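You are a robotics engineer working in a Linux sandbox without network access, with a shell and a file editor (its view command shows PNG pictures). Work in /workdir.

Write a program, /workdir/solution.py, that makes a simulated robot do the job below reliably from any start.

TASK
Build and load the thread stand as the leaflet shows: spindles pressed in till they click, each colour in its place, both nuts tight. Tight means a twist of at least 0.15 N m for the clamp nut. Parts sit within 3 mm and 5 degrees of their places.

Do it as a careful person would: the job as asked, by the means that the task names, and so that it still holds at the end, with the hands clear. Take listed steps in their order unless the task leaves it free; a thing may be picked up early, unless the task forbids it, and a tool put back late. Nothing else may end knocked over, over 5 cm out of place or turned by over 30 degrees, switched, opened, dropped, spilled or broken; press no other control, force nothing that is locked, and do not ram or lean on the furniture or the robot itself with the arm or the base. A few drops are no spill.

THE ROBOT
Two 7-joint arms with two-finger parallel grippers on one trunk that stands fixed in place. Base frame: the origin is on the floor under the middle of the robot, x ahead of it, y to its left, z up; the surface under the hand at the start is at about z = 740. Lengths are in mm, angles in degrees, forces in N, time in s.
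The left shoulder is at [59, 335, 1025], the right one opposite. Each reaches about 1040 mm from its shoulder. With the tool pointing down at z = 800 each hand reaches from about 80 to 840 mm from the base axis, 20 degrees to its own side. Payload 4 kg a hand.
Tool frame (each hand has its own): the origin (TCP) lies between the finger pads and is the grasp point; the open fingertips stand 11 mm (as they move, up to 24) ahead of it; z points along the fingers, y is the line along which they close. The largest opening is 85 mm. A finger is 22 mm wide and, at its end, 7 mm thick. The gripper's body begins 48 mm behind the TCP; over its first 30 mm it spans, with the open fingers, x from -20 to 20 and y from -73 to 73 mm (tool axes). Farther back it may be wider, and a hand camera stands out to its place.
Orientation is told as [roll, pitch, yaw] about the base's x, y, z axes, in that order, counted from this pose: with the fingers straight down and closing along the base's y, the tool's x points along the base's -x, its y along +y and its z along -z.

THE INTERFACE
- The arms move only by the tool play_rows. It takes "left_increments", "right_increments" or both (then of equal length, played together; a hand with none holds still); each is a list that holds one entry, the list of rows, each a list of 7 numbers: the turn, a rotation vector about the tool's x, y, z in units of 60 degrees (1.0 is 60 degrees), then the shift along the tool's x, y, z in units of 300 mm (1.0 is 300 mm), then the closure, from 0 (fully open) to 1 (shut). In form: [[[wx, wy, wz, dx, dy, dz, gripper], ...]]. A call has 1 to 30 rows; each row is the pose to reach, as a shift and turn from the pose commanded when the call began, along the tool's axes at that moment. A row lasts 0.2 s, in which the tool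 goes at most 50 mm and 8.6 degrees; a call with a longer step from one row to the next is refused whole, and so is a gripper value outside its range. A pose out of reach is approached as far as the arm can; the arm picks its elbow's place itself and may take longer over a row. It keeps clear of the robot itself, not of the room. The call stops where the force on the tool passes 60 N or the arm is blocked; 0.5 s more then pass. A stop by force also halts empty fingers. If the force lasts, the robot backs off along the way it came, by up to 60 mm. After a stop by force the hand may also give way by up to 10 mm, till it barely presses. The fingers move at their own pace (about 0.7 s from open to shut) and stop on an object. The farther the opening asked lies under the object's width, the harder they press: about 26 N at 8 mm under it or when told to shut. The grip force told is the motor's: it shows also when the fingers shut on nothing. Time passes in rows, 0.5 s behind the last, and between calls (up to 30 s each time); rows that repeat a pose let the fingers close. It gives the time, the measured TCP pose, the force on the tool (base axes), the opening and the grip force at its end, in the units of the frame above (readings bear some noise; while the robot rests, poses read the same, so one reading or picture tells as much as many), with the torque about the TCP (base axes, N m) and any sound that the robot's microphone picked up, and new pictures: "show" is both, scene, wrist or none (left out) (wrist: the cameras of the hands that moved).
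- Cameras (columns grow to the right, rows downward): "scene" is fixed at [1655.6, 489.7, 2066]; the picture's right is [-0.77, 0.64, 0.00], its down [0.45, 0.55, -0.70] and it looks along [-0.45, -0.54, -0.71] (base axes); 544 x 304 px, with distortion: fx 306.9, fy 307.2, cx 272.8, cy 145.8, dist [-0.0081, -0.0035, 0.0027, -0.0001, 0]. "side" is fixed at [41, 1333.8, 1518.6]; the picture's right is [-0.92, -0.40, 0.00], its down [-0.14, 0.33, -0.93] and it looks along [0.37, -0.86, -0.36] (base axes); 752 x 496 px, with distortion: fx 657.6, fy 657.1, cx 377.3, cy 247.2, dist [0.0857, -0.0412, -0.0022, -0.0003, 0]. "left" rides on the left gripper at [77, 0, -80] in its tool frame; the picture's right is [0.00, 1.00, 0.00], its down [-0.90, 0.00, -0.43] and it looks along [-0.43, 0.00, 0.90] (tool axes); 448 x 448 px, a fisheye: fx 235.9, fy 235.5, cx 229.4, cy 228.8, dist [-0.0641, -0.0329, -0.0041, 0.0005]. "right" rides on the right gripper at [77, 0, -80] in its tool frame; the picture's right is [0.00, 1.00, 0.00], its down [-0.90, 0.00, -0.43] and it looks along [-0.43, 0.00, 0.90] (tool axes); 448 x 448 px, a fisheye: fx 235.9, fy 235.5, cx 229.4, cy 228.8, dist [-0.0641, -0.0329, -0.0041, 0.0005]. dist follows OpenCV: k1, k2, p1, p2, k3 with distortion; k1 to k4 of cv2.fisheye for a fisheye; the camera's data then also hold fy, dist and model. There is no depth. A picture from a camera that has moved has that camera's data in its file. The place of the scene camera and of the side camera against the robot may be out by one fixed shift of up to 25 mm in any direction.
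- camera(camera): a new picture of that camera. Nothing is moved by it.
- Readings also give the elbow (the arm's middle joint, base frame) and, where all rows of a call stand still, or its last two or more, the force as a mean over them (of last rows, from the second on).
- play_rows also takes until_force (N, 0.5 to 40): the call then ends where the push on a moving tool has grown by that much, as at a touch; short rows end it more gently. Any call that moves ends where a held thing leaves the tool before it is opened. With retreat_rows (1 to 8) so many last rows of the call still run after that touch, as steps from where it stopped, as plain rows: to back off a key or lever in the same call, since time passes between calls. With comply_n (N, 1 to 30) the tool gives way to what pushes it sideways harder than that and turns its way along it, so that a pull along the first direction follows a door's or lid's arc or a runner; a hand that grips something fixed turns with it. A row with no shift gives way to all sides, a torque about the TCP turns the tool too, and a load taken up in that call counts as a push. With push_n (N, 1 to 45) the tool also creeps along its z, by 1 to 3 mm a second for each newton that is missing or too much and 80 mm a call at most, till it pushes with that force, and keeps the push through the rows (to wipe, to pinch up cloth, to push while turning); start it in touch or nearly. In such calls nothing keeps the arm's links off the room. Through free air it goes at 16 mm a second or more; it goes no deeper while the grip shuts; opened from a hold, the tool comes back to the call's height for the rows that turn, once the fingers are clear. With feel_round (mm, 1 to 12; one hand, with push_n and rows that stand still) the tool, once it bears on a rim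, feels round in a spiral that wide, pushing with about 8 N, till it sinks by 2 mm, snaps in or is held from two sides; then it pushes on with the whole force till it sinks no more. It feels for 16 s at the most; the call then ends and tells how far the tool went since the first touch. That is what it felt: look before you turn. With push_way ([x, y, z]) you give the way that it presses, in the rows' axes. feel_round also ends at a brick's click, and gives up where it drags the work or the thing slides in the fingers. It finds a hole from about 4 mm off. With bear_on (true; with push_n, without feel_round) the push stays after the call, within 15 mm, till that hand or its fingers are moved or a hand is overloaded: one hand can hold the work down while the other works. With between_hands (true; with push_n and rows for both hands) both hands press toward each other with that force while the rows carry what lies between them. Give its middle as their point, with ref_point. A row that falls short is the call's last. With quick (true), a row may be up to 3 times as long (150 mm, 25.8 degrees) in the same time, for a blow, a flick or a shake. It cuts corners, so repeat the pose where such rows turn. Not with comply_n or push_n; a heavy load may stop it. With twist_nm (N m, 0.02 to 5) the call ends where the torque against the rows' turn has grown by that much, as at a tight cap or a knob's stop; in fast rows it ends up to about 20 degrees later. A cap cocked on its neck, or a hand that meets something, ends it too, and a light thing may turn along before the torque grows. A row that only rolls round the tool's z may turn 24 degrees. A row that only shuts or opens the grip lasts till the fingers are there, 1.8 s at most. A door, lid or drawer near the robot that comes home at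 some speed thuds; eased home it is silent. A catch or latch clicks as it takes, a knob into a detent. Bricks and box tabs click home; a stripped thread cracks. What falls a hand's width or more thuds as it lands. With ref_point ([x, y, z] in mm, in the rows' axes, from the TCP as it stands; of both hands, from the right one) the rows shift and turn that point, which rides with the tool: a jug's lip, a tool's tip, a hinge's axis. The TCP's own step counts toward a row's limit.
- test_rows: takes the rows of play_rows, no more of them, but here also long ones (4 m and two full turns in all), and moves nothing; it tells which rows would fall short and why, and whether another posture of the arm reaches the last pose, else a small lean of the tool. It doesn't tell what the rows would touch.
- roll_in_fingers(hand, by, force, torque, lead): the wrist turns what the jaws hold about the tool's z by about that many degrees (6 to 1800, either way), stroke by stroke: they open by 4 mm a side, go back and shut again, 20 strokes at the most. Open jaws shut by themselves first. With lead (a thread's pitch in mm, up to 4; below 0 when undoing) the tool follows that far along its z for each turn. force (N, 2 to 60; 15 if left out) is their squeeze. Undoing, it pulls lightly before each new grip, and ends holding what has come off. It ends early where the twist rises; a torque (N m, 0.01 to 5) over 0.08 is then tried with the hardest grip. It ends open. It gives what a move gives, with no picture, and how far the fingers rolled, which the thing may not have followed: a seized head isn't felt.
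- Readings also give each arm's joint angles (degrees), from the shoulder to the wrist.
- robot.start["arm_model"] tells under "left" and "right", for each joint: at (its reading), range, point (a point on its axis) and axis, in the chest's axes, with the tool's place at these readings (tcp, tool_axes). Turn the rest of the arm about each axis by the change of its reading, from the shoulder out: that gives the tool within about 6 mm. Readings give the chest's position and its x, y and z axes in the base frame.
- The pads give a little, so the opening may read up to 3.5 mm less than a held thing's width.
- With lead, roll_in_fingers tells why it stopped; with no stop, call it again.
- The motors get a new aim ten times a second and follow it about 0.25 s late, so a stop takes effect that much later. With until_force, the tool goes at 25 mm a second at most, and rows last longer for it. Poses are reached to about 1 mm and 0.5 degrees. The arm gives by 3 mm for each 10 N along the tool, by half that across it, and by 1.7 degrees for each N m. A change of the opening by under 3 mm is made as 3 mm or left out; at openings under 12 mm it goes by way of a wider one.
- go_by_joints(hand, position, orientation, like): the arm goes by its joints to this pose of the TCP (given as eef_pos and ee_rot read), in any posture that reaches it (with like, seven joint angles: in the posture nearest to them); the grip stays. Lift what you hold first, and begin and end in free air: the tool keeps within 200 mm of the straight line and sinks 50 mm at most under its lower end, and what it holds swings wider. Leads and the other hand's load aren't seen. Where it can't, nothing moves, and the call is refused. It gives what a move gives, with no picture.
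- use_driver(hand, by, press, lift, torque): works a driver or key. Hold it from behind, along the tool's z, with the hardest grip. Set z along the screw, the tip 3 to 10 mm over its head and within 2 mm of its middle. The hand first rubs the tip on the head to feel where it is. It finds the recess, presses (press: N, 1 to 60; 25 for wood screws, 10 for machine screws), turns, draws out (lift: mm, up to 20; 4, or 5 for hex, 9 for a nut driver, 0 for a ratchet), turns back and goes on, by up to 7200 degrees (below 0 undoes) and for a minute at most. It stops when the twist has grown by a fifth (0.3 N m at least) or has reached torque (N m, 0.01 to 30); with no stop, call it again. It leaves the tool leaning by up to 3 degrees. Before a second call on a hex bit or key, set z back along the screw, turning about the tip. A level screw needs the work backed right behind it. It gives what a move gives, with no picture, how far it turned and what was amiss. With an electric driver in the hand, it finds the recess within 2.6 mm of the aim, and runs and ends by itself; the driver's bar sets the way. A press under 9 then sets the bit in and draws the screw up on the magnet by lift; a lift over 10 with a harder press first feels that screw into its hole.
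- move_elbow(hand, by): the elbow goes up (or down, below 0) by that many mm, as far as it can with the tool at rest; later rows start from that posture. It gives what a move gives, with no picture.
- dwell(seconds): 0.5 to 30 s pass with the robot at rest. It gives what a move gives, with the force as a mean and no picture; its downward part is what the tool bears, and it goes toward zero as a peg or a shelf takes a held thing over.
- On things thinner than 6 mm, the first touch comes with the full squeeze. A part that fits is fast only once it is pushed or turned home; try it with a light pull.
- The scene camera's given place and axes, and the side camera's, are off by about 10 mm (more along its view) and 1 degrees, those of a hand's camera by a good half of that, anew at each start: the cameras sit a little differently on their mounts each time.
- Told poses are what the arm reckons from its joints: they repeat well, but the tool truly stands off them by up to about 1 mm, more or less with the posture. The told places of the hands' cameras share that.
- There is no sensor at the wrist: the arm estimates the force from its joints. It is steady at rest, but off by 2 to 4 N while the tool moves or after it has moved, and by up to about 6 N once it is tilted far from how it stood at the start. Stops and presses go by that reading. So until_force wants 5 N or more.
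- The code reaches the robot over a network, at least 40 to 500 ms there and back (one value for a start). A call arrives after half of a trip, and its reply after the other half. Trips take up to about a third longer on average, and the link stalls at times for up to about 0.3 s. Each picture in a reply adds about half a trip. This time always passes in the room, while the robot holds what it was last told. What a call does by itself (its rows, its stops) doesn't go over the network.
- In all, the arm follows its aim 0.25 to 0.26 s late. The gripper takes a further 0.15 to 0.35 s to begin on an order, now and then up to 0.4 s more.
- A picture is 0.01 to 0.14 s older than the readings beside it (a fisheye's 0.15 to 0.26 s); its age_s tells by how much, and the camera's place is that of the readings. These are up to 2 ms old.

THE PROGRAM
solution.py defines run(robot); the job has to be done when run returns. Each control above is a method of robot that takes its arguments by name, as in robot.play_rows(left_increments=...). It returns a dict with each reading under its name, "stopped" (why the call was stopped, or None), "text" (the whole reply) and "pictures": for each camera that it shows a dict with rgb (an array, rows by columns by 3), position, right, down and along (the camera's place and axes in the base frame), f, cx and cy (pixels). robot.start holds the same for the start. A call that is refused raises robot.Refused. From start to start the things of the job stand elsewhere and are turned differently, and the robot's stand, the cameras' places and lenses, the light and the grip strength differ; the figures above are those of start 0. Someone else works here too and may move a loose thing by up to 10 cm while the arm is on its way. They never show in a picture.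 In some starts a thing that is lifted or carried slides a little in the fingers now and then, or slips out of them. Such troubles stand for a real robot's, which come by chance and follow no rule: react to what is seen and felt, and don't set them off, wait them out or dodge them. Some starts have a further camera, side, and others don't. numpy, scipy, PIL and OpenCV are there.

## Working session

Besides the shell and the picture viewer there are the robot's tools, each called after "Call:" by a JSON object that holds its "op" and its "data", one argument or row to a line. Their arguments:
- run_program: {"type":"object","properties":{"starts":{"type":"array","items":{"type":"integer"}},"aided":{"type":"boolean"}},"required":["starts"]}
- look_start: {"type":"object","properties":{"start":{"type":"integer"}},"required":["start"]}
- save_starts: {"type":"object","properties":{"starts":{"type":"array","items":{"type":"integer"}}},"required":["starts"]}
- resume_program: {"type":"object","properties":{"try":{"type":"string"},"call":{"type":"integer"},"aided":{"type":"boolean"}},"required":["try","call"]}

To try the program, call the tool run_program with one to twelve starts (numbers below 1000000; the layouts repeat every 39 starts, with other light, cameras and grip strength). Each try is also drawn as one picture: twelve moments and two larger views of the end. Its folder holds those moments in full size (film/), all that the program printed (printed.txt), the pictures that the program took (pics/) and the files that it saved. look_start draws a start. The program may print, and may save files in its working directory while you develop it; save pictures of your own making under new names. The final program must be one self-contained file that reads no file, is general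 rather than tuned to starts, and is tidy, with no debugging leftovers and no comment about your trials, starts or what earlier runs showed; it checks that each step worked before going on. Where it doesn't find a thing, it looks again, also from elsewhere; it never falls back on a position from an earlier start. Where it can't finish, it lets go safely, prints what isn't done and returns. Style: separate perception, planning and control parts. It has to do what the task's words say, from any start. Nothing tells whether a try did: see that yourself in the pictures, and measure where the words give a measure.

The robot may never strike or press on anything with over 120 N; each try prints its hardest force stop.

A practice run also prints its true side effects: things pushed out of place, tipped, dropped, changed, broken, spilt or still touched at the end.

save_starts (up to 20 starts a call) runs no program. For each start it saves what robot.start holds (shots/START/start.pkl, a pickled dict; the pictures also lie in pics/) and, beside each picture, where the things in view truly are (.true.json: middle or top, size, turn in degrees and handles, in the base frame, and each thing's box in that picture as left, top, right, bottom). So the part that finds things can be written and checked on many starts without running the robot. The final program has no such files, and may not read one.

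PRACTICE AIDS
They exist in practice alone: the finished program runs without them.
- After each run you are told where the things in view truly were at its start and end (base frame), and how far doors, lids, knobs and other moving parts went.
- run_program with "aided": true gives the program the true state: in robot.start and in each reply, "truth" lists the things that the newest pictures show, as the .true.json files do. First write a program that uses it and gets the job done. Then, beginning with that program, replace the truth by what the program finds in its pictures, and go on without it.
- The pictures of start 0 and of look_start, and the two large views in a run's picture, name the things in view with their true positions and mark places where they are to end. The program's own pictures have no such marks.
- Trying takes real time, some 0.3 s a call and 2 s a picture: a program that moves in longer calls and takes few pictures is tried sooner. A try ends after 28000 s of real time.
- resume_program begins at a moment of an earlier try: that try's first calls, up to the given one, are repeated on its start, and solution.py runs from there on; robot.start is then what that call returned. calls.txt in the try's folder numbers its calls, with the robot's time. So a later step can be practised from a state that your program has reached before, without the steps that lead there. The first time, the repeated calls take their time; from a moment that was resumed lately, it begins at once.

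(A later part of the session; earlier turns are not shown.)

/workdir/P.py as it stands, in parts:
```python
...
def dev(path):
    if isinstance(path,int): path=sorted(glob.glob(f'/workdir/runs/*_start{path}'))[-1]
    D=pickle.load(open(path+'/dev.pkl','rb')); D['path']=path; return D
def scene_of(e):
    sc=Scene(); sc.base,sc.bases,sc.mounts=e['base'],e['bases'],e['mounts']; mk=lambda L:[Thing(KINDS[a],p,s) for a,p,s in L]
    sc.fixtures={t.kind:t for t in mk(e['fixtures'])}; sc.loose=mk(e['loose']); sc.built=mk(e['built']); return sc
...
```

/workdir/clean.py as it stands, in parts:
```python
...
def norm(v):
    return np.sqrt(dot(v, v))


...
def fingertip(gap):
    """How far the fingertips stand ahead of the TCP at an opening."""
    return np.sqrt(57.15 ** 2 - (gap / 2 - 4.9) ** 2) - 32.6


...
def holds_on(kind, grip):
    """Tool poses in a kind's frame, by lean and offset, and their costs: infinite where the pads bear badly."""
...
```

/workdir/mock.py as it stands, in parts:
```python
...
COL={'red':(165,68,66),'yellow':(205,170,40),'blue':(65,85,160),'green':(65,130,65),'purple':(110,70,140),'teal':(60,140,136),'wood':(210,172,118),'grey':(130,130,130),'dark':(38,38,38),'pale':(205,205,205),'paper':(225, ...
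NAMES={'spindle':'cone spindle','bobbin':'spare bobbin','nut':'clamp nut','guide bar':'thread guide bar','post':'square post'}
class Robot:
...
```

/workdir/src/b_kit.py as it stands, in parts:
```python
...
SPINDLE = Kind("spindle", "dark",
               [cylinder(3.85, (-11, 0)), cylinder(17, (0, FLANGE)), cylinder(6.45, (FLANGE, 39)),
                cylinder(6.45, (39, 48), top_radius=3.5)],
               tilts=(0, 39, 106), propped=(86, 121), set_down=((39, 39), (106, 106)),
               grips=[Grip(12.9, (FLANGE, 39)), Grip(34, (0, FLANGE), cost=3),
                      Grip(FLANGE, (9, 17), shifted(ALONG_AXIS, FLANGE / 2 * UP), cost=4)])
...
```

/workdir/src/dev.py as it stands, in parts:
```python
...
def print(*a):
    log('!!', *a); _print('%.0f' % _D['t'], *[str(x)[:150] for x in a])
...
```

View /workdir/runs/014_start0/film.png

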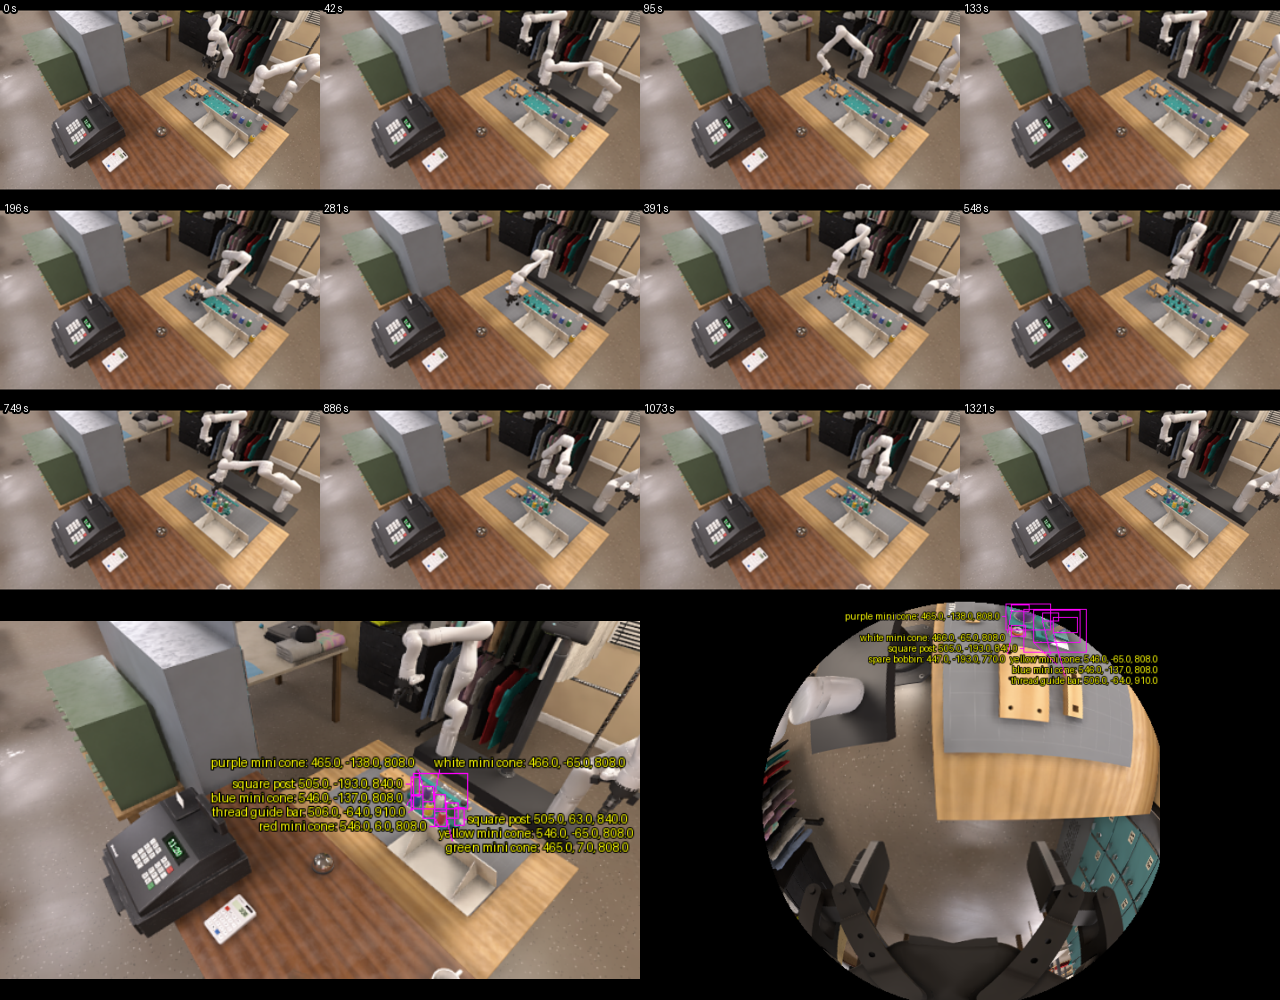

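```bash
cd /workdir && export OMP_NUM_THREADS=1 && python3 - <<'E'
from P import *
for s in (13,21):
    D=dev(s); last=None
    for n,v in enumerate(D['views']):
        T={t['name']:t['centre'] for t in v['truth'] or [] if t['name'] in('thread guide bar','yellow mini cone','purple mini cone')}
        for k,c in T.items():
            last=last or {}
            if k in last and norm(np.subtract(c,last[k]))>1.5: print(s,n,v['t'],k,last[k],c)
            last[k]=c
E
for s in 0 3 5 6 9 12 13 17 20 21; do echo $s; grep fixtures runs/014_start$s/log.txt | cut -c55-330 | tr -d "'"; done
```

```text
13 25 142.3 yellow mini cone [490.0, 283.0, 786.0] [484.0, 300.0, 786.0]
13 25 142.3 purple mini cone [360.0, 394.0, 786.0] [355.0, 412.0, 786.0]
13 25 142.3 thread guide bar [402.0, 85.0, 766.0] [396.0, 102.0, 766.0]
13 33 205.1 yellow mini cone [484.0, 300.0, 786.0] [453.0, 175.0, 786.0]
13 33 205.1 purple mini cone [355.0, 412.0, 786.0] [334.0, 298.0, 786.0]
13 33 205.1 thread guide bar [396.0, 102.0, 766.0] [347.0, -13.0, 766.0]
13 44 282.7 yellow mini cone [453.0, 175.0, 786.0] [468.0, 183.0, 786.0]
13 44 282.7 purple mini cone [334.0, 298.0, 786.0] [342.0, 299.0, 786.0]
13 44 282.7 thread guide bar [347.0, -13.0, 766.0] [374.0, -11.0, 766.0]
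21 24 150.4 yellow mini cone [451.0, 321.0, 786.0] [452.0, 280.0, 786.0]
21 24 150.4 purple mini cone [696.0, 237.0, 786.0] [696.0, 192.0, 786.0]
21 24 150.4 thread guide bar [452.0, -15.0, 766.0] [449.0, -55.0, 766.0]
0
), (mat, [50.7,7.5,-29.8], -0.0, 0.4), (rack, [-47.5,-259.5,-18.1], -0.0, 0.51), (post holder, [65.9,-263.9,-17.8], 0.4, 0.47), (leaflet, [231.2,217.7,-17.6], -0.6, 0.61)]
0), (mat, [46.9,0.8,-29.8], 0.2, 0.58), (rack, [-48.3,-264.6,-18.0], 0.1, 0.8), (post holder, [65.8,-269.5,-18.1], -0.1, 0.61), (leaflet, [228.3,214.0,-17.4], 0.1, 0.58)]
3
0), (mat, [52.9,-13.5,-29.7], 0.2, 0.43), (rack, [-54.2,-283.5,-17.9], 2.3, 0.23), (post holder, [57.2,-291.0,-17.8], -0.1, 0.38), (leaflet, [227.8,204.0,-18.0], -0.6, 0.45)]
0), (mat, [47.1,0.4,-30.1], 0.1, 0.65), (rack, [-49.0,-265.0,-16.6], 0.1, 0.82), (post holder, [65.0,-270.3,-17.9], -0.0, 0.58), (leaflet, [228.0,215.4,-17.7], 0.1, 0.58)]
5
0), (mat, [51.7,-7.7,-30.0], 0.5, 0.49), (rack, [-49.2,-275.9,-18.4], -0.0, 0.24), (post holder, [62.7,-276.1,-17.6], -0.1, 0.45), (leaflet, [230.6,209.6,-17.8], -0.2, 0.42)]
), (mat, [47.8,0.6,-30.2], 0.1, 0.69), (rack, [-48.6,-264.8,-17.2], 0.1, 0.86), (post holder, [65.4,-270.0,-17.9], -0.0, 0.66), (leaflet, [229.2,215.5,-17.7], 0.0, 0.55)]
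6
0), (mat, [49.9,0.3,-30.0], -0.3, 0.52), (rack, [-48.8,-263.3,-18.2], -0.8, 0.55), (post holder, [331.4,-59.0,-17.7], -1.2, 0.39), (leaflet, [230.4,217.7,-17.9], -0.4, 0.56)]
), (mat, [47.3,0.9,-29.8], 0.1, 0.6), (rack, [-49.3,-264.8,-17.1], -0.0, 0.89), (post holder, [64.9,-269.6,-18.0], -0.0, 0.68), (leaflet, [227.0,214.1,-17.4], 0.2, 0.62)]
9
0), (mat, [51.7,6.2,-30.1], -0.3, 0.36), (rack, [-46.3,-259.1,-18.4], -0.2, 0.52), (post holder, [66.5,-265.6,-18.2], -0.5, 0.46), (leaflet, [257.9,248.7,-17.7], 15.0, 0.26)]
0), (mat, [48.2,1.9,-29.8], 0.0, 0.61), (rack, [-49.0,-264.6,-16.7], 0.1, 0.88), (post holder, [65.2,-269.7,-17.5], -0.0, 0.67), (leaflet, [228.5,214.7,-17.8], 0.1, 0.59)]
12
), (mat, [43.8,4.8,-29.7], -0.2, 0.35), (rack, [-52.9,-270.7,-18.0], 0.5, 0.33), (post holder, [57.4,-271.8,-17.7], -1.2, 0.32), (leaflet, [238.8,245.4,-17.8], 11.9, 0.31)]
), (mat, [48.2,0.0,-30.4], -0.0, 0.66), (rack, [-49.6,-265.8,-16.5], 0.0, 0.81), (post holder, [64.6,-270.9,-17.5], -0.2, 0.57), (leaflet, [228.1,215.2,-18.0], 0.3, 0.61)]
13
0), (mat, [52.4,1.0,-30.2], -1.1, 0.3), (rack, [-144.6,-479.1,-18.2], -89.9, 0.08), (post holder, [380.0,-413.0,-18.3], 1.0, 0.23), (leaflet, [239.2,212.6,-18.2], -0.2, 0.69)]
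0), (mat, [47.8,0.4,-29.6], -0.0, 0.67), (rack, [-49.6,-265.3,-17.0], 0.0, 0.88), (post holder, [382.7,-168.3,-17.6], 3.0, 0.15), (leaflet, [228.8,215.5,-17.3], 0.0, 0.54)]
17
), (mat, [49.7,1.7,-30.0], -0.1, 0.45), (rack, [-48.2,-265.5,-19.3], 0.2, 0.75), (post holder, [65.0,-270.6,-18.1], 0.3, 0.58), (leaflet, [231.1,211.7,-17.8], 0.4, 0.4)]
0), (mat, [47.2,-0.2,-29.8], -0.1, 0.58), (rack, [-50.0,-265.1,-16.7], -0.0, 0.8), (post holder, [64.2,-270.3,-17.5], -0.3, 0.58), (leaflet, [227.3,214.2,-17.3], 0.2, 0.57)]
20
0), (mat, [49.4,-0.5,-30.3], -0.3, 0.43), (rack, [-47.3,-265.0,-17.0], -0.1, 0.5), (post holder, [66.6,-269.8,-17.8], 0.3, 0.54), (leaflet, [228.3,218.8,-18.3], 0.3, 0.62)]
), (mat, [47.6,-0.3,-30.0], 0.0, 0.61), (rack, [-48.9,-265.1,-16.7], 0.1, 0.79), (post holder, [65.3,-269.9,-17.7], -0.0, 0.66), (leaflet, [227.3,214.9,-17.5], 0.2, 0.58)]
21
), (mat, [52.9,10.6,-30.3], -1.5, 0.23), (rack, [-148.9,-523.1,-18.4], -89.3, 0.16), (post holder, [-172.0,-548.2,-18.3], -89.2, 0.18), (leaflet, [240.8,230.6,-18.0], 0.1, 0.55)]
), (mat, [47.0,0.2,-29.9], 0.1, 0.65), (rack, [-170.5,-498.7,-18.1], -0.0, 0.13), (post holder, [290.7,-556.6,-18.0], -89.9, 0.2), (leaflet, [228.4,215.4,-17.8], 0.3, 0.47)]
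```

```bash
cd /workdir && for s in 0 3 6 9 12 20; do echo == $s; grep -B9 'did not get hold' runs/014_start$s/log.txt | grep -E "PLAN|until_force|recheck|play . 1 " | sed 's/; the commanded.*//; s/stopped in row/row/; s/(right hand)//; s/(left hand)//' | cut -c1-215 | grep -v 'gap 8[45]' ; done | head -70
```

```text
== 0
 306.5 PLAN spindle 5 right detour to [711.0,-286.0,764.0] tilt 39 cost 8.5 from [625.0,-196.0,764.0] tilt 106 tool 19 51 hold [-20.5,0.0,18.5] w 12.9 26.9 26.9 3.8s real 754
 314.6 recheck True view 43 0.97 moved [0.3,-0.2,0.0] true-seen [-1.7,-0.3,-0.3] tilt 106/106
 318.2     > play r 1  [608.7,-193.1,845.2] [10.0,16.0,-158.0] F [0.0,-0.0,-1.0] gap 26.9 
 322.0     > play r 9 {'until_force': 10.0} [620.0,-195.8,781.2] [10.0,16.0,-158.0] F [-0.0,-0.0,-0.0] gap 26.9 
 323.0     > play r 1  [619.7,-195.7,779.4] [10.0,16.0,-158.0] F [-1.0,0.0,1.0] gap 26.9 
 558.8 recheck True view 71 0.79 moved [0.3,-0.0,0.0] true-seen [-0.8,0.6,0.1] tilt 0/0
 561.1     > play l 1  [411.8,358.1,862.1] [0.0,-10.0,140.0] F [-0.0,2.0,-0.0] gap 53.0 
 564.9     > play l 9 {'until_force': 10.0} [405.7,361.4,795.2] [0.0,-10.0,140.0] F [-2.0,2.0,-1.0] gap 53.0 
 565.8     > play l 1  [407.3,361.4,793.5] [0.0,-10.0,140.0] F [-1.0,1.0,-1.0] gap 53.0 
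== 3
 190.7 PLAN spindle 3 right detour to [712.0,-284.0,764.0] tilt 39 cost 7.5 from [640.0,-136.0,765.0] tilt 106 tool 19 51 hold [20.5,0.0,18.5] w 12.9 26.9 26.9 4.7s real 423
 197.4 recheck True view 30 0.86 moved [0.0,-0.1,-0.0] true-seen [-0.3,0.5,-0.5] tilt 106/106
 199.6     > play r 1  [653.4,-148.1,845.2] [-10.0,-16.0,171.0] F [1.0,1.0,2.0] gap 27.3 
 202.9     > play r 9 {'until_force': 10.0} [645.2,-140.7,781.2] [-10.0,-16.0,171.0] F [2.0,0.0,-1.0] gap 27.3 
 203.7     > play r 1  [645.6,-140.9,780.3] [-10.0,-16.0,171.0] F [0.0,0.0,1.0] gap 27.3 
 352.1 PLAN spindle 5 right detour to [710.0,-287.0,764.0] tilt 39 cost 7.6 from [641.0,-137.0,765.0] tilt 106 tool 19 51 hold [20.5,0.0,18.5] w 12.9 26.9 26.9 4.6s real 866
 359.2 recheck True view 47 0.88 moved [-0.2,-0.2,-0.0] true-seen [-0.5,0.9,-0.5] tilt 106/106
 361.2     > play r 1  [653.3,-148.9,845.8] [-10.0,-16.0,170.0] F [2.0,0.0,0.0] gap 26.8 
 364.6     > play r 9 {'until_force': 10.0} [645.6,-141.4,781.6] [-10.0,-16.0,170.0] F [1.0,-0.0,0.0] gap 26.8 
 365.4     > play r 1  [645.7,-141.3,780.4] [-10.0,-16.0,170.0] F [-0.0,-0.0,2.0] gap 26.8 
== 6
 130.8 recheck True view 24 0.75 moved [0.1,-0.1,-0.0] true-seen [0.2,-1.2,-0.7] tilt 106/106
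 133.0     > play r 1  [506.6,-442.9,840.1] [0.0,-36.0,151.0] F [0.0,-0.0,1.0] gap 27.2 
 136.6     > play r 9 {'until_force': 10.0} [487.2,-432.6,779.8] [0.0,-36.0,151.0] F [0.0,-1.0,1.0] gap 27.2 
 137.4     > play r 1  [486.9,-432.8,777.8] [0.0,-36.0,151.0] F [1.0,0.0,0.0] gap 27.2 
 199.3 recheck True view 32 0.88 moved [-0.1,-0.1,0.3] true-seen [0.4,-0.6,0.1] tilt 85/86
 201.6     > play r 1  [457.1,-387.1,842.1] [35.0,30.0,35.0] F [-1.0,1.0,0.0] gap 26.4 
 205.1     > play r 9 {'until_force': 10.0} [432.1,-378.3,785.4] [36.0,30.0,35.0] F [-0.0,0.0,1.0] gap 26.4 
 206.0     > play r 1  [432.2,-378.4,783.6] [36.0,30.0,35.0] F [0.0,1.0,1.0] gap 26.4 
 331.0 PLAN spindle 5 right detour to [640.0,-84.0,764.0] tilt 39 cost 6.8 from [350.0,-217.0,765.0] tilt 106 tool 26 41 hold [18.8,0.0,21.8] w 12.9 26.9 26.9 4.0s real 742
 338.8 recheck True view 46 0.89 moved [-0.2,0.2,-0.0] true-seen [-0.1,-0.4,-0.5] tilt 106/106
 341.4     > play r 1  [371.0,-224.6,842.1] [-0.0,-26.0,159.0] F [0.0,1.0,1.0] gap 27.2 
 345.9     > play r 9 {'until_force': 10.0} [357.1,-218.9,779.5] [0.0,-26.0,158.0] F [1.0,0.0,1.0] gap 27.2 
 346.9     > play r 1  [357.2,-218.3,778.3] [0.0,-26.0,158.0] F [1.0,1.0,2.0] gap 27.2 
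 440.8 PLAN spindle 6 right detour to [715.0,-294.0,770.0] tilt 106 cost 11.8 from [594.0,-394.0,765.0] tilt 106 tool 14 14 hold [-17.3,0.0,18.4] w 12.9 26.9 26.9 3.1s real 967
 450.2 recheck True view 57 0.97 moved [0.3,-0.4,-0.0] true-seen [0.6,-1.0,-0.6] tilt 106/106
 452.9     > play r 1  [595.7,-396.7,843.1] [-0.0,-14.0,110.0] F [0.0,1.0,0.0] gap 26.8 
 457.4     > play r 9 {'until_force': 10.0} [592.4,-389.1,778.8] [0.0,-14.0,109.0] F [1.0,-0.0,-0.0] gap 26.8 
 458.5     > play r 1  [592.0,-389.3,777.4] [-0.0,-14.0,109.0] F [1.0,-1.0,1.0] gap 26.8 
== 9
 313.5 recheck True view 42 0.94 moved [-0.0,0.1,-0.0] true-seen [-0.1,-0.7,-0.7] tilt 106/106
 315.8     > play r 1  [696.9,-183.7,848.7] [-10.0,-6.0,-35.0] F [-0.0,1.0,-1.0] gap 27.2 
 319.5     > play r 9 {'until_force': 10.0} [696.0,-190.9,781.4] [-10.0,-6.0,-35.0] F [0.0,0.0,-0.0] gap 27.2 
 320.3     > play r 1  [696.7,-190.3,779.6] [-10.0,-6.0,-35.0] F [-0.0,1.0,1.0] gap 27.2 
 384.5 PLAN spindle 6 right detour to [731.0,-332.0,764.0] tilt 39 cost 10.0 from [698.0,-196.0,765.0] tilt 106 tool 11 61 hold [20.2,0.0,17.9] w 12.9 26.9 26.9 1.8s real 857
 390.9 recheck True view 53 0.95 moved [-0.2,0.2,-0.0] true-seen [-0.1,-1.0,-0.7] tilt 106/106
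 392.8     > play r 1  [697.2,-182.7,845.6] [-10.0,-6.0,-35.0] F [1.0,1.0,-1.0] gap 26.3 
 396.2     > play r 9 {'until_force': 10.0} [696.9,-190.7,781.3] [-10.0,-6.0,-35.0] F [0.0,1.0,0.0] gap 26.3 
 397.1     > play r 1  [696.6,-190.5,779.6] [-10.0,-6.0,-35.0] F [-2.0,3.0,2.0] gap 26.3 
== 12
 170.3 PLAN spindle 2 right detour to [711.0,-266.0,764.0] tilt 39 cost 7.3 from [662.0,-330.0,765.0] tilt 106 tool 6 61 hold [16.3,0.0,18.6] w 12.9 26.9 26.9 2.6s real 316
 180.4 recheck True view 27 0.90 moved [-0.4,-0.2,-0.0] true-seen [1.1,0.9,-0.6] tilt 106/106
 183.0     > play r 1  [671.9,-327.1,843.0] [0.0,-7.0,-164.0] F [-0.0,1.0,-1.0] gap 26.8 
 186.8     > play r 9 {'until_force': 10.0} [667.0,-328.9,777.3] [-0.0,-6.0,-164.0] F [1.0,1.0,-0.0] gap 26.4 
 187.8     > play r 1  [667.7,-328.9,776.5] [0.0,-6.0,-164.0] F [-2.0,1.0,4.0] gap 26.8 
 276.9 PLAN spindle 3 right detour to [734.0,-307.0,764.0] tilt 39 cost 8.4 from [457.0,-432.0,765.0] tilt 106 tool 6 61 hold [16.3,0.0,18.6] w 12.9 26.9 26.9 2.1s real 633
 284.7 recheck True view 38 0.90 moved [0.3,0.1,-0.0] true-seen [1.6,0.7,-0.6] tilt 106/106
 287.4     > play r 1  [450.0,-430.5,842.7] [0.0,-6.0,-13.0] F [1.0,1.0,-1.0] gap 26.8 
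 291.7     > play r 9 {'until_force': 10.0} [452.6,-430.6,777.3] [0.0,-6.0,-13.0] F [1.0,0.0,-1.0] gap 26.8 
 293.5     > play r 1  [453.0,-430.8,776.4] [0.0,-6.0,-13.0] F [1.0,-1.0,4.0] gap 26.8 
 396.2 recheck True view 49 0.94 moved [-0.1,-0.1,0.0] true-seen [1.2,1.0,-0.6] tilt 106/106
 399.2     > play r 1  [669.8,-328.0,844.7] [0.0,-6.0,-164.0] F [0.0,1.0,-0.0] gap 26.8 
 403.4     > play r 9 {'until_force': 10.0} [666.5,-329.1,778.1] [0.0,-6.0,-164.0] F [-1.0,-1.0,1.0] gap 26.8 
 404.6     > play r 1  [666.7,-329.0,776.2] [0.0,-6.0,-164.0] F [-0.0,2.0,0.0] gap 26.8 
 490.7 PLAN spindle 5 right detour to [709.0,-266.0,764.0] tilt 39 cost 7.4 from [662.0,-330.0,765.0] tilt 106 tool 6 61 hold [16.3,0.0,18.6] w 12.9 26.9 26.9 2.4s real 1045
 499.1 recheck True view 60 0.92 moved [-0.2,-0.0,-0.0] true-seen [1.0,0.8,-0.6] tilt 106/106
 502.0     > play r 1  [669.5,-327.8,843.6] [0.0,-6.0,-164.0] F [1.0,0.0,-1.0] gap 26.8 
 506.2     > play r 9 {'until_force': 10.0} [666.0,-328.3,778.0] [0.0,-6.0,-164.0] F [0.0,0.0,-1.0] gap 26.8 
 507.4     > play r 1  [665.1,-328.4,776.5] [0.0,-6.0,-164.0] F [-0.0,-1.0,1.0] gap 26.8 
```

```bash
cd /workdir && sed -n '/306.5 PLAN/,/ 345/p' runs/014_start0/log.txt | cut -c1-200 | head -22; grep -n -A3 ' 31[89]\| 32[23]' runs/014_start0/calls.txt | cut -c1-300 | head -20; export OMP_NUM_THREADS=1; python3 - <<'E'
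from P import *
D=dev(0)
e=[e for e in D['events'] if e['name']=='plan' and abs(e['t']-306.5)<1][0]
sc=scene_of(e); th=min(sc.loose,key=lambda t:norm(t.middle-(625,-196,764)))
print(th.pose, th.middle)
H,C=holds_on(SPINDLE,SPINDLE.grips[0])
i=np.argwhere(norm(H[...,:3,3]-(-20.5,0,18.5))<0.1)
for a in i: print(H[tuple(a)],C[tuple(a)])
print(fingertip(12.9),fingertip(26.9))
E
```

```text
 306.5 PLAN spindle 5 right detour to [711.0,-286.0,764.0] tilt 39 cost 8.5 from [625.0,-196.0,764.0] tilt 106 tool 19 51 hold [-20.5,0.0,18.5] w 12.9 26.9 26.9 3.8s real 754
 314.6     > play r 15  [608.7,-193.2,845.2] [10.0,16.0,-158.0] F [0.0,-0.0,-1.0] gap 85.3 
 314.6 recheck True view 43 0.97 moved [0.3,-0.2,0.0] true-seen [-1.7,-0.3,-0.3] tilt 106/106
 318.2     > play r 1  [608.7,-193.1,845.2] [10.0,16.0,-158.0] F [0.0,-0.0,-1.0] gap 26.9 
 319.4     > play r 2  [608.4,-193.2,813.3] [10.0,16.0,-158.0] F [1.0,-0.0,-2.0] gap 27.2 
 322.0     > play r 9 {'until_force': 10.0} [620.0,-195.8,781.2] [10.0,16.0,-158.0] F [-0.0,-0.0,-0.0] gap 26.9 
 323.0     > play r 1  [619.7,-195.7,779.4] [10.0,16.0,-158.0] F [-1.0,0.0,1.0] gap 26.9 
 324.8     > play r 4  [609.2,-193.6,846.9] [10.0,16.0,-158.0] F [-0.0,0.0,-2.0] gap 27.2 
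 326.6     > play r 1  [609.3,-193.6,846.7] [10.0,16.0,-158.0] F [0.0,0.0,-1.0] gap 85.3 
 326.6 !! Setback with spindle 5: the fingers did not get hold of it
 330.5     > play r 13  [495.3,-262.8,903.4] [14.0,8.0,-119.0] F [0.0,0.0,-2.0] gap 85.3 
 334.0     > play r 10  [599.2,-134.0,929.1] [12.0,-12.0,-166.0] F [-0.0,-0.0,-1.0] gap 85.3 
 337.3     > play r 7  [596.1,-279.1,926.1] [-15.0,-8.0,-179.0] F [-1.0,2.0,-2.0] gap 85.3 
 337.3 search [626.0,-197.0,752.0] (190, 190) 3 views 1s
 337.3   found spindle [626.0,-196.0,764.0] 0.83 true-seen [-1.7,-1.1,-0.3] tilt 106/106
 337.3 PLAN spindle 5 right detour to [711.0,-376.0,764.0] tilt 39 cost 9.1 from [626.0,-196.0,764.0] tilt 106 tool 19 51 hold [20.5,0.0,18.5] w 12.9 26.9 26.9 4.5s real 818
 349.8     > play r 30  [606.8,-208.2,878.2] [-1.0,-14.0,-17.0] F [1.0,-1.0,-1.0] gap 85.3 
 352.4     > play r 9  [608.3,-192.8,851.1] [-10.0,-16.0,22.0] F [-0.0,-1.0,-1.0] gap 85.3 
 352.4 recheck True view 48 0.92 moved [-0.4,0.2,-0.0] true-seen [-1.3,-1.3,-0.3] tilt 106/106
 355.7     > play r 1  [608.2,-192.6,851.3] [-10.0,-16.0,22.0] F [-0.0,-1.0,-1.0] gap 27.2 
 356.8     > play r 2  [606.9,-191.9,816.3] [-10.0,-16.0,22.0] F [-1.0,0.0,-1.0] gap 27.2 
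 359.4     > play r 9 {'until_force': 10.0} [619.3,-194.3,784.4] [-10.0,-16.0,22.0] F [-0.0,0.0,-1.0] gap 27.2 
148:148 318.2 s play_rows
149:149 319.4 s play_rows
150:150 322.0 s play_rows
151:151 323.0 s play_rows
152-152 324.8 s play_rows
153-153 326.6 s play_rows
154-154 326.9 s camera
[[   0.27    0.36   -0.89  641.86]
 [   0.06   -0.93   -0.36 -189.86]
 [  -0.96    0.04   -0.28  769.4 ]
 [   0.      0.      0.      1.  ]] [ 625.35 -196.48  764.3 ]
[[  0.     0.     1.   -20.53]
 [  0.     1.     0.     0.  ]
 [ -1.     0.     0.    18.5 ]
 [  0.     0.     0.     1.  ]] 0.8999999999999998
24.52897688564009 23.906813748432143
```

```bash
cd /workdir && grep -B12 -A3 '306.5 PLAN' runs/014_start0/log.txt | cut -c1-250; echo; grep -B3 -A12 '130.8 recheck' runs/014_start6/log.txt | cut -c1-250; grep -h '  >' runs/014_start*/log.txt | sed 's/.*gap [0-9.]* //' | sed 's/[0-9.]\+/N/g' | cut -c1-200| sort | uniq -c | sort -rn | head -30
```

```text
 285.5     > play r 1  [716.1,-224.7,795.4] [0.0,9.0,80.0] F [0.0,-1.0,-2.0] gap 12.9 
 292.8     > play r 30  [524.4,-40.7,877.1] [15.0,-21.0,-138.0] F [-1.0,0.0,-1.0] gap 12.9 
 296.0     > play r 12  [466.3,14.3,825.8] [-0.0,-30.0,-90.0] F [0.0,-2.0,1.0] gap 12.9 
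 296.0 hold view 41 change [0.0,0.0,0.0] 0.0 true-seen [-0.2,-1.3,-0.4] tilt 1/0
 299.3     > play r 7 {'until_force': 10.0} [465.6,14.5,808.2] [-0.0,-30.0,-90.0] F [0.0,-1.0,1.0] gap 12.9 ["stopped in row 7 (right hand): the force on the tool changed by as much as was asked; the commanded pose now lies on the row's line, as far 
 299.3 height 1.8
 299.3 height 1.8
 301.3     > play r 6 {'push_n': 25.0} [465.3,14.5,806.8] [-0.0,-30.0,-90.0] F [-6.0,-5.0,24.0] gap 12.9 ['heard: snap']
 303.1     > play r 1  [465.2,14.4,806.8] [-0.0,-30.0,-90.0] F [1.0,-1.0,1.0] gap 26.9 
 304.9     > play r 4  [466.3,32.2,858.8] [0.0,-30.0,-90.0] F [0.0,-1.0,-0.0] gap 26.9 
 306.5     > play r 1  [466.2,31.8,858.8] [-0.0,-30.0,-90.0] F [1.0,-1.0,0.0] gap 85.3 
 306.5 in place True view 42 true-seen [-1.3,-1.4,1.1] tilt 0/0
 306.5 PLAN spindle 5 right detour to [711.0,-286.0,764.0] tilt 39 cost 8.5 from [625.0,-196.0,764.0] tilt 106 tool 19 51 hold [-20.5,0.0,18.5] w 12.9 26.9 26.9 3.8s real 754
 314.6     > play r 15  [608.7,-193.2,845.2] [10.0,16.0,-158.0] F [0.0,-0.0,-1.0] gap 85.3 
 314.6 recheck True view 43 0.97 moved [0.3,-0.2,0.0] true-seen [-1.7,-0.3,-0.3] tilt 106/106
 318.2     > play r 1  [608.7,-193.1,845.2] [10.0,16.0,-158.0] F [0.0,-0.0,-1.0] gap 26.9 

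 121.0 PLAN spindle 2 right direct cost 7.5 from [473.0,-425.0,765.0] tilt 106 tool 36 70 hold [21.2,0.0,29.2] w 12.9 26.9 26.9 1.4s real 226
 129.5     > play r 30  [506.5,-442.6,850.2] [0.0,-37.0,151.0] F [-1.0,-1.0,1.0] gap 84.8 
 130.8     > play r 3  [506.5,-442.9,840.0] [0.0,-36.0,151.0] F [0.0,-0.0,1.0] gap 84.8 
 130.8 recheck True view 24 0.75 moved [0.1,-0.1,-0.0] true-seen [0.2,-1.2,-0.7] tilt 106/106
 133.0     > play r 1  [506.6,-442.9,840.1] [0.0,-36.0,151.0] F [0.0,-0.0,1.0] gap 27.2 
 134.1     > play r 2  [505.9,-442.9,808.1] [0.0,-36.0,151.0] F [0.0,0.0,1.0] gap 27.2 
 136.6     > play r 9 {'until_force': 10.0} [487.2,-432.6,779.8] [0.0,-36.0,151.0] F [0.0,-1.0,1.0] gap 27.2 
 137.4     > play r 1  [486.9,-432.8,777.8] [0.0,-36.0,151.0] F [1.0,0.0,0.0] gap 27.2 
 139.1     > play r 4  [506.1,-443.4,841.9] [0.0,-36.0,151.0] F [1.0,1.0,-1.0] gap 27.2 
 140.7     > play r 1  [506.0,-443.3,841.5] [0.0,-36.0,151.0] F [1.0,1.0,-1.0] gap 85.2 
 140.7 !! Setback with spindle 2: the fingers did not get hold of it
 146.8     > play r 25  [443.0,-386.6,933.4] [-8.0,-14.0,31.0] F [0.0,-0.0,2.0] gap 85.2 
 152.4     > play r 23  [479.8,-278.5,903.0] [14.0,8.0,121.0] F [-0.0,-1.0,0.0] gap 85.2 
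 156.1     > play r 13  [541.1,-434.3,930.4] [12.0,-12.0,74.0] F [1.0,-0.0,0.0] gap 85.2 
 156.1 search [473.0,-425.0,752.0] (190, 190) 3 views 1s
 156.1   found spindle [473.0,-425.0,765.0] 0.86 true-seen [0.1,-0.9,-0.6] tilt 106/106
   2529 
     75 ["stopped in row N (right hand): the force on the tool changed by as much as was asked; the commanded pose now lies on the row's line, as far along as the tool go"]
     63 ['hardest press of base, trunk or arm so far: N N', 'stops so far: N']
     40 ["stopped in row N (left hand): the force on the tool changed by as much as was asked; the commanded pose now lies on the row's line, as far along as the tool go"]
     35 ['heard: snap']
     25 ["stopped in row N (left hand): the force on the tool changed by as much as was asked; the commanded pose now lies on the row's line, as far along as the tool got"]
     20 ['fingers rolled: N', 'strokes: N']
     15 ['hardest press of base, trunk or arm so far: N N']
     10 ['fingers rolled: N', 'strokes: N', 'stopped: the twist at the wrist rose to the torque asked for']
      8 ['the right tool went since the first touch: [-N, -N, -N]', 'heard: snap', 'stopped in row N (right hand): it sank and bears again, or is held from two sides; the commanded pose is now the measured on
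      7 ["stopped in row N (right hand): the force on the tool changed by as much as was asked; the commanded pose now lies on the row's line, as far along as the tool g"]
      5 ['stops so far: N, the hardest at N N']
      3 ['the right tool went since the first touch: [N, N, -N]']
      3 ['the right tool went since the first touch: [N, -N, -N]']
      3 ['the right tool went since the first touch: [-N, N, -N]', 'heard: snap', 'stopped in row N (right hand): it sank and bears again, or is held from two sides; the commanded pose is now the measured one
      3 ['the right tool went since the first touch: [-N, -N, -N]']
      2 ['the right wrist leant on something, up to N N', 'hardest press of base, trunk or arm so far: N N']
      2 ['the right tool went since the first touch: [-N, -N, -N]', 'stopped in row N (right hand): it sank and bears again, or is held from two sides; the commanded pose is now the measured one']
      2 ['the right forearm leant on something, up to N N']
      2 ['the left tool went since the first touch: [N, N, -N]']
      2 ['the left tool went since the first touch: [-N, N, -N]']
      2 ['the left tool went since the first touch: [-N, -N, -N]']
      2 ['stops so far: N, the hardest at N N', 'stopped in row N (right hand): the force on the tool passed its limit at N N (the readings are from after the stop); the commanded pose is now the measured on'
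      2 ['stops so far: N, the hardest at N N', 'stopped in row N (right hand): the arm was blocked (hand on something outside); the commanded pose is now the measured one']
      2 ['hardest press of base, trunk or arm so far: N N', 'stops so far: N', "stopped in row N (left hand): the force on the tool changed by as much as was asked; the commanded pose now lies on the row's li
      1 ['the right wrist leant on something, up to N N', 'hardest press of base, trunk or arm so far: N N', 'stops so far: N']
      1 ['the right tool went since the first touch: [N, N, N]']
      1 ['the right tool went since the first touch: [N, N, -N]', 'heard: snap', 'stopped in row N (right hand): it sank and bears again, or is held from two sides; the commanded pose is now the measured one'
      1 ['the right tool went since the first touch: [N, N, -N]', 'hardest press of base, trunk or arm so far: N N', 'stops so far: N', 'stopped in row N (right hand): it sank and bears again, or is held from
      1 ['the right tool went since the first touch: [N, -N, N]', 'the right forearm leant on something, up to N N', 'hardest press of base, trunk or arm so far: N N', 'stops so far: N', 'stopped in row N (ri
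```

```bash
cd /workdir && for s in 0 6; do grep -A4 "push_n" runs/014_start$s/log.txt | grep '  >' | sed 's/stopped in row.*the commanded pose/CP/' | cut -c1-200 | head -34; echo; done; grep -n -i "commanded\|push_n" old/*.py | head -20
```

```text
 112.0     > play r 6 {'push_n': 25.0, 'feel_round': 6.0} [533.7,-10.4,795.6] [0.0,73.0,-119.0] F [-0.0,3.0,-4.0] gap 12.9 ['the right tool went since the first touch: [-2.0, -1.7, -12.0]', 'heard: sn
 113.4     > play r 1  [533.7,-10.4,795.6] [0.0,73.0,-119.0] F [-0.0,2.0,-3.0] gap 26.9 
 114.9     > play r 4  [517.9,-39.3,841.0] [0.0,73.0,-119.0] F [-0.0,3.0,-3.0] gap 26.9 
 116.5     > play r 1  [518.0,-39.3,841.0] [0.0,73.0,-119.0] F [-0.0,3.0,-3.0] gap 85.3 
 161.3     > play l 6 {'push_n': 25.0} [526.3,-72.0,796.0] [0.0,71.0,-159.0] F [-8.0,7.0,22.0] gap 12.9 ['heard: snap']
 162.9     > play l 1  [526.9,-72.6,795.9] [0.0,71.0,-159.0] F [2.0,1.0,-0.0] gap 26.9 
 164.5     > play l 4  [496.6,-82.5,828.2] [-0.0,70.0,-160.0] F [1.0,1.0,-1.0] gap 26.9 
 165.8     > play l 1  [497.3,-82.6,828.4] [-0.0,70.0,-160.0] F [0.0,1.0,-2.0] gap 85.3 
 238.0     > play r 6 {'push_n': 25.0, 'feel_round': 6.0} [543.0,-135.1,804.6] [0.0,10.0,160.0] F [-1.0,0.0,-2.0] gap 12.9 ['the right tool went since the first touch: [-1.5, -0.6, -10.5]', 'heard: sn
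 239.9     > play r 1  [543.0,-135.1,804.6] [0.0,10.0,160.0] F [-0.0,0.0,-2.0] gap 26.5 
 241.6     > play r 4  [537.4,-133.3,874.2] [0.0,10.0,160.0] F [2.0,-0.0,-2.0] gap 26.5 
 243.3     > play r 1  [537.6,-133.3,874.0] [0.0,10.0,160.0] F [2.0,-0.0,-1.0] gap 85.3 
 301.3     > play r 6 {'push_n': 25.0} [465.3,14.5,806.8] [-0.0,-30.0,-90.0] F [-6.0,-5.0,24.0] gap 12.9 ['heard: snap']
 303.1     > play r 1  [465.2,14.4,806.8] [-0.0,-30.0,-90.0] F [1.0,-1.0,1.0] gap 26.9 
 304.9     > play r 4  [466.3,32.2,858.8] [0.0,-30.0,-90.0] F [0.0,-1.0,-0.0] gap 26.9 
 306.5     > play r 1  [466.2,31.8,858.8] [-0.0,-30.0,-90.0] F [1.0,-1.0,0.0] gap 85.3 
 429.1     > play r 6 {'push_n': 25.0, 'feel_round': 6.0} [459.5,-60.8,807.3] [-0.0,-30.0,-30.0] F [-0.0,-0.0,-1.0] gap 12.9 ['the right tool went since the first touch: [-2.6, -0.1, -11.0]', 'heard: 
 430.4     > play r 1  [459.5,-60.8,807.3] [-0.0,-30.0,-30.0] F [-0.0,-1.0,-1.0] gap 26.9 
 432.1     > play r 4  [444.0,-51.2,872.5] [-0.0,-30.0,-30.0] F [-0.0,-1.0,-1.0] gap 26.9 
 434.1     > play r 1  [444.3,-51.3,872.2] [-0.0,-30.0,-30.0] F [-0.0,-1.0,-1.0] gap 85.3 
 509.1     > play r 6 {'push_n': 25.0, 'feel_round': 6.0} [470.0,-141.2,808.3] [0.0,31.0,-50.0] F [-1.0,1.0,-2.0] gap 12.9 ['the right tool went since the first touch: [-0.8, -1.4, -10.2]', 'heard: sn
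 510.5     > play r 1  [470.0,-141.2,808.3] [0.0,31.0,-50.0] F [-1.0,1.0,-3.0] gap 26.9 
 512.2     > play r 4  [481.4,-155.0,873.6] [0.0,31.0,-50.0] F [-1.0,1.0,-2.0] gap 26.9 
 514.1     > play r 1  [481.6,-155.0,873.5] [0.0,31.0,-50.0] F [-1.0,2.0,-2.0] gap 85.3 
 542.7     > play r 6 {'push_n': 12.0, 'feel_round': 6.0} [446.7,-195.2,791.5] [-0.0,-0.0,90.0] F [0.0,0.0,-1.0] gap 20.1 ['the right tool went since the first touch: [-1.9, -3.3, -12.3]', 'CP is now 
 544.0     > play r 1  [446.7,-195.2,791.5] [-0.0,-0.0,90.0] F [0.0,1.0,-2.0] gap 35.4 
 545.8     > play r 4  [446.8,-195.7,861.5] [-0.0,-0.0,90.0] F [-0.0,0.0,-1.0] gap 35.4 
 547.7     > play r 1  [446.8,-195.7,861.1] [-0.0,-0.0,90.0] F [-1.0,0.0,-1.0] gap 85.3 
 793.9     > play r 6 {'push_n': 12.0, 'feel_round': 6.0} [507.5,63.5,895.6] [1.0,-1.0,90.0] F [-2.0,-1.0,-0.0] gap 13.9 ['the right tool went since the first touch: [1.0, -1.6, -30.2]', 'CP is now th
 796.0     > play r 1  [507.4,63.5,895.6] [1.0,-1.0,90.0] F [-2.0,-1.0,-1.0] gap 27.9 
 797.7     > play r 4  [508.3,63.4,966.0] [1.0,-1.0,90.0] F [-0.0,-0.0,-1.0] gap 27.9 
 799.4     > play r 1  [508.1,63.2,965.3] [1.0,-1.0,90.0] F [-1.0,-0.0,-1.0] gap 85.3 
 885.8     > play r 6 {'push_n': 12.0, 'feel_round': 6.0} [504.2,60.2,945.5] [-0.0,-0.0,90.0] F [1.0,-1.0,-0.0] gap 25.8 ['the right tool went since the first touch: [-3.6, -4.0, -5.0]', 'CP is now th
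 946.3     > roll r 0 {'by': 1800, 'lead': 0.8, 'torque': 0.25} [506.1,62.4,943.1] [0.0,0.0,50.0] F [0.0,-1.0,-2.0] gap 38.8 ['fingers rolled: 760.0', 'strokes: 5']

 115.7     > play r 6 {'push_n': 25.0} [529.8,70.3,795.9] [-1.0,61.0,139.0] F [-6.0,-4.0,23.0] gap 12.8 ['heard: snap']
 117.6     > play r 1  [529.7,70.2,795.7] [-1.0,61.0,139.0] F [-0.0,-1.0,3.0] gap 26.8 
 119.3     > play r 4  [506.6,89.7,835.3] [0.0,60.0,140.0] F [0.0,1.0,2.0] gap 26.8 
 121.0     > play r 1  [507.0,89.7,834.8] [-0.0,60.0,140.0] F [-0.0,0.0,1.0] gap 84.8 
 183.1     > play r 6 {'push_n': 25.0} [523.4,-6.5,797.3] [-1.0,72.0,159.0] F [-5.0,0.0,24.0] gap 12.8 ['heard: snap']
 184.9     > play r 1  [523.4,-6.5,797.3] [-1.0,72.0,159.0] F [-0.0,1.0,3.0] gap 26.8 
 187.1     > play r 4  [494.2,4.4,831.8] [0.0,70.0,160.0] F [1.0,1.0,2.0] gap 26.8 
 188.6     > play r 1  [494.2,4.8,831.7] [0.0,70.0,160.0] F [1.0,1.0,2.0] gap 85.2 
 253.0     > play r 6 {'push_n': 25.0} [526.9,-80.0,809.5] [0.0,-51.0,-20.0] F [-6.0,-4.0,25.0] gap 12.8 ['heard: snap']
 254.7     > play r 1  [527.6,-80.1,809.2] [0.0,-51.0,-20.0] F [1.0,0.0,2.0] gap 26.4 
 256.3     > play r 4  [502.3,-70.3,854.5] [-0.0,-50.0,-20.0] F [0.0,-0.0,1.0] gap 26.4 
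 257.8     > play r 1  [502.1,-70.3,854.3] [-0.0,-50.0,-20.0] F [0.0,0.0,1.0] gap 84.8 
 325.1     > play r 6 {'push_n': 25.0} [469.1,54.0,807.9] [-0.0,-30.0,140.0] F [-5.0,-7.0,24.0] gap 12.8 ['heard: snap']
 327.2     > play r 1  [469.1,53.9,807.9] [0.0,-30.0,140.0] F [1.0,0.0,1.0] gap 26.4 
 329.0     > play r 4  [482.4,43.4,859.1] [-0.0,-30.0,140.0] F [-1.0,-1.0,-1.0] gap 26.4 
 331.0     > play r 1  [482.4,43.2,858.6] [-0.0,-30.0,140.0] F [-1.0,-1.0,-1.0] gap 85.2 
 435.2     > play r 6 {'push_n': 25.0} [462.9,-12.6,808.8] [0.0,20.0,140.0] F [-6.0,-5.0,24.0] gap 12.8 ['heard: snap']
 437.1     > play r 1  [462.9,-12.6,808.8] [0.0,20.0,140.0] F [0.0,1.0,1.0] gap 26.4 
 439.0     > play r 4  [453.2,-4.4,864.6] [0.0,20.0,140.0] F [-0.0,0.0,2.0] gap 26.4 
 440.8     > play r 1  [453.3,-4.3,864.3] [0.0,20.0,140.0] F [-0.0,0.0,2.0] gap 85.2 
 533.8     > play r 6 {'push_n': 25.0} [447.4,-80.2,799.7] [0.0,-51.0,-20.0] F [-5.0,-4.0,23.0] gap 12.8 ['heard: snap']
 536.4     > play r 1  [447.4,-80.2,799.8] [0.0,-51.0,-21.0] F [0.0,-0.0,2.0] gap 26.4 
 538.2     > play r 4  [422.8,-70.8,847.0] [-0.0,-50.0,-20.0] F [-0.0,-0.0,2.0] gap 26.8 
 540.3     > play r 1  [423.0,-70.8,847.2] [-0.0,-50.0,-20.0] F [-0.0,-0.0,3.0] gap 85.2 
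 892.2     > play r 6 {'push_n': 12.0, 'feel_round': 6.0} [506.6,25.7,949.1] [-0.0,-10.0,90.0] F [-3.0,-1.0,8.0] gap 22.0 ['the right tool went since the first touch: [1.2, 6.6, 0.0]']
 899.4     > play r 30  [378.1,-28.9,904.2] [4.0,-8.0,-123.0] F [-1.0,-0.0,-1.0] gap 22.0 
 902.6     > play r 12  [351.0,-40.6,800.5] [-0.0,-10.0,-90.0] F [-0.0,1.0,-0.0] gap 22.0 
 942.0     > play r 6 {'push_n': 12.0, 'feel_round': 6.0} [502.6,-40.5,927.1] [0.0,-10.0,-90.0] F [-0.0,-1.0,2.0] gap 22.0 ['the right tool went since the first touch: [-2.6, 5.6, -19.0]', 'CP is now 
 943.4     > play r 1  [502.6,-40.4,927.0] [0.0,-10.0,-90.0] F [-0.0,-1.0,2.0] gap 36.4 
 945.2     > play r 4  [502.3,-34.2,996.9] [0.0,-10.0,-90.0] F [-0.0,1.0,1.0] gap 36.4 
 947.0     > play r 1  [502.5,-34.4,996.6] [0.0,-10.0,-90.0] F [-0.0,1.0,2.0] gap 85.2 

old/e5.py:6:    x.move(h,hold=4,push_n=25,push_way=way,feel_round=5); tr(x,'spindle',o)
old/xlib.py:35:            if s.last['stopped'] or 'push_n' in kw or 'out of reach' in s.last['text']: s.sync(h); break
```

```bash
cd /workdir && f(){ sed 's/; the commanded.*//; s/stopped in row/row/; s/(right hand)//; s/(left hand)//; s/the force on the tool changed by as much as was asked/TOUCH/; s/until_force/uf/; s/ real [0-9]*//; s/\.0\b//g' | cut -c1-${1:-200}; }; for s in 0 3 17; do echo == $s; grep -v '  >' runs/014_start$s/log.txt | grep -B6 -A3 'spindle.*not where it was seen' | grep -v 'height\|search\|!!' | f; done
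```

```text
== 0
 165.8 PLAN spindle 3 right detour to [644,-261,764] tilt 39 cost 8 from [601,-457,764] tilt 106 tool 16 51 hold [20.5,0,27.5] w 12.9 26.9 26.9 2.2s
 179.3 recheck True view 27 0.93 moved [0.6,-0.7,-0] true-seen [-2.4,-0.2,-0.3] tilt 106/106
 194.3 hold view 28 change [0,0,0] 0 true-seen [0.3,-1.5,-0.9] tilt 39/39
 200.8 PLAN spindle 3 right direct cost 0.9 from [650,-272,777] tilt 39 tool 29 10 hold [2.2,0,33.8] w 12.9 26.9 26.9 1.0s
 206.3 recheck False view 30 0.93 moved [0,0,0] true-seen [0.3,-1.5,-0.3] tilt 39/39
 216.1   found spindle [652,-272,777] 0.93 true-seen [-1.8,-0.9,-0.3] tilt 39/39
 216.1 PLAN spindle 3 right direct cost 1.1 from [652,-272,777] tilt 39 tool 29 10 hold [2.2,0,33.8] w 12.9 26.9 26.9 125.5s
--
 337.3 PLAN spindle 5 right detour to [711,-376,764] tilt 39 cost 9.1 from [626,-196,764] tilt 106 tool 19 51 hold [20.5,0,18.5] w 12.9 26.9 26.9 4.5s
 352.4 recheck True view 48 0.92 moved [-0.4,0.2,-0] true-seen [-1.3,-1.3,-0.3] tilt 106/106
 369.4 hold view 49 change [0,0,0] 0 true-seen [0.2,0.2,1.4] tilt 39/39
 378.1 PLAN spindle 5 right direct cost 1.1 from [713,-364,777] tilt 39 tool 9 30 hold [-5.7,0,37.3] w 12.9 26.9 26.9 0.6s
 388 recheck False view 51 0.92 moved [0,0,0] true-seen [3.3,0.5,-0.3] tilt 39/39
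 398.2   found spindle [717,-364,777] 0.90 true-seen [-1.1,0.1,-0.3] tilt 39/39
 398.2 PLAN spindle 5 right direct cost 1.5 from [717,-364,777] tilt 39 tool 11 30 hold [-5.7,0,37.3] w 12.9 26.9 26.9 0.6s
--
 434.1 PLAN spindle 6 right detour to [633,-148,764] tilt 39 cost 10.9 from [298,-392,758] tilt 90 tool 32 21 hold [17.9,0,5.4] w 34 48 48 2.1s
 442.8 recheck True view 58 0.80 moved [-0.1,-0.6,-0.3] true-seen [-1.4,-0.6,0.7] tilt 90/91
 458.7 hold view 59 change [0,0,0] 0 true-seen [-0.9,-1.6,-0] tilt 38/39
 466.1 PLAN spindle 6 right direct cost 0.9 from [635,-136,777] tilt 39 tool 9 30 hold [-5.7,0,37.3] w 12.9 26.9 26.9 0.3s
 475.6 recheck False view 61 0.80 moved [0,0,0] true-seen [-4.7,-0.5,-0.3] tilt 38/39
 483.8   found spindle [631,-137,777] 0.93 true-seen [-1.2,-0.4,-0.3] tilt 38/39
 483.8 PLAN spindle 6 right direct cost 1 from [631,-137,777] tilt 39 tool 9 30 hold [5.7,0,37.3] w 12.9 26.9 26.9 0.4s
== 3
 429.5 hold view 56 change [0,0,0] 0 true-seen [0,-0.5,0.1] tilt 1/0
 455.9 in place True view 57 true-seen [-0.2,1,-0.5] tilt 0/0
 455.9 PLAN spindle 6 right detour to [351,-350,770] tilt 106 cost 15.9 from [286,-388,760] tilt 120 tool 30 44 hold [-7.6,0,-11.2] w 34 48 48 1.6s
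 463.7 recheck False view 58 0.95 moved [0,0,0] true-seen [0.5,0.6,-0.8] tilt 121/120
 481.7   found spindle [286,-388,759] 0.90 true-seen [0.5,1,0] tilt 121/121
 481.7 PLAN spindle 6 right detour to [351,-350,770] tilt 106 cost 16.7 from [286,-388,759] tilt 121 tool 29 44 hold [7.6,0,-11.2] w 34 48 48 1.9s
== 17
 474.1 hold view 56 change [0,0,0] 0 true-seen [0.4,-0.4,-0.3] tilt 1/0
 482.9 in place True view 57 true-seen [0.6,-0.7,0.2] tilt 0/0
 482.9 PLAN spindle 6 right detour to [699,-163,764] tilt 39 cost 13.9 from [562,-269,767] tilt 75 tool 27 11 hold [20.5,0,7.5] w 34 48 48 1.7s
 487.2 recheck False view 58 0.76 moved [0,0,0] true-seen [-1.5,5.1,4.6] tilt 79/75
 495.2   found spindle [561,-263,772] 0.77 true-seen [0.5,-0.5,-0] tilt 79/79
 495.2 PLAN spindle 6 right direct cost 5.6 from [561,-263,772] tilt 79 tool 29 50 hold [18.4,0,40.9] w 12.9 26.9 26.9 0.3s
```

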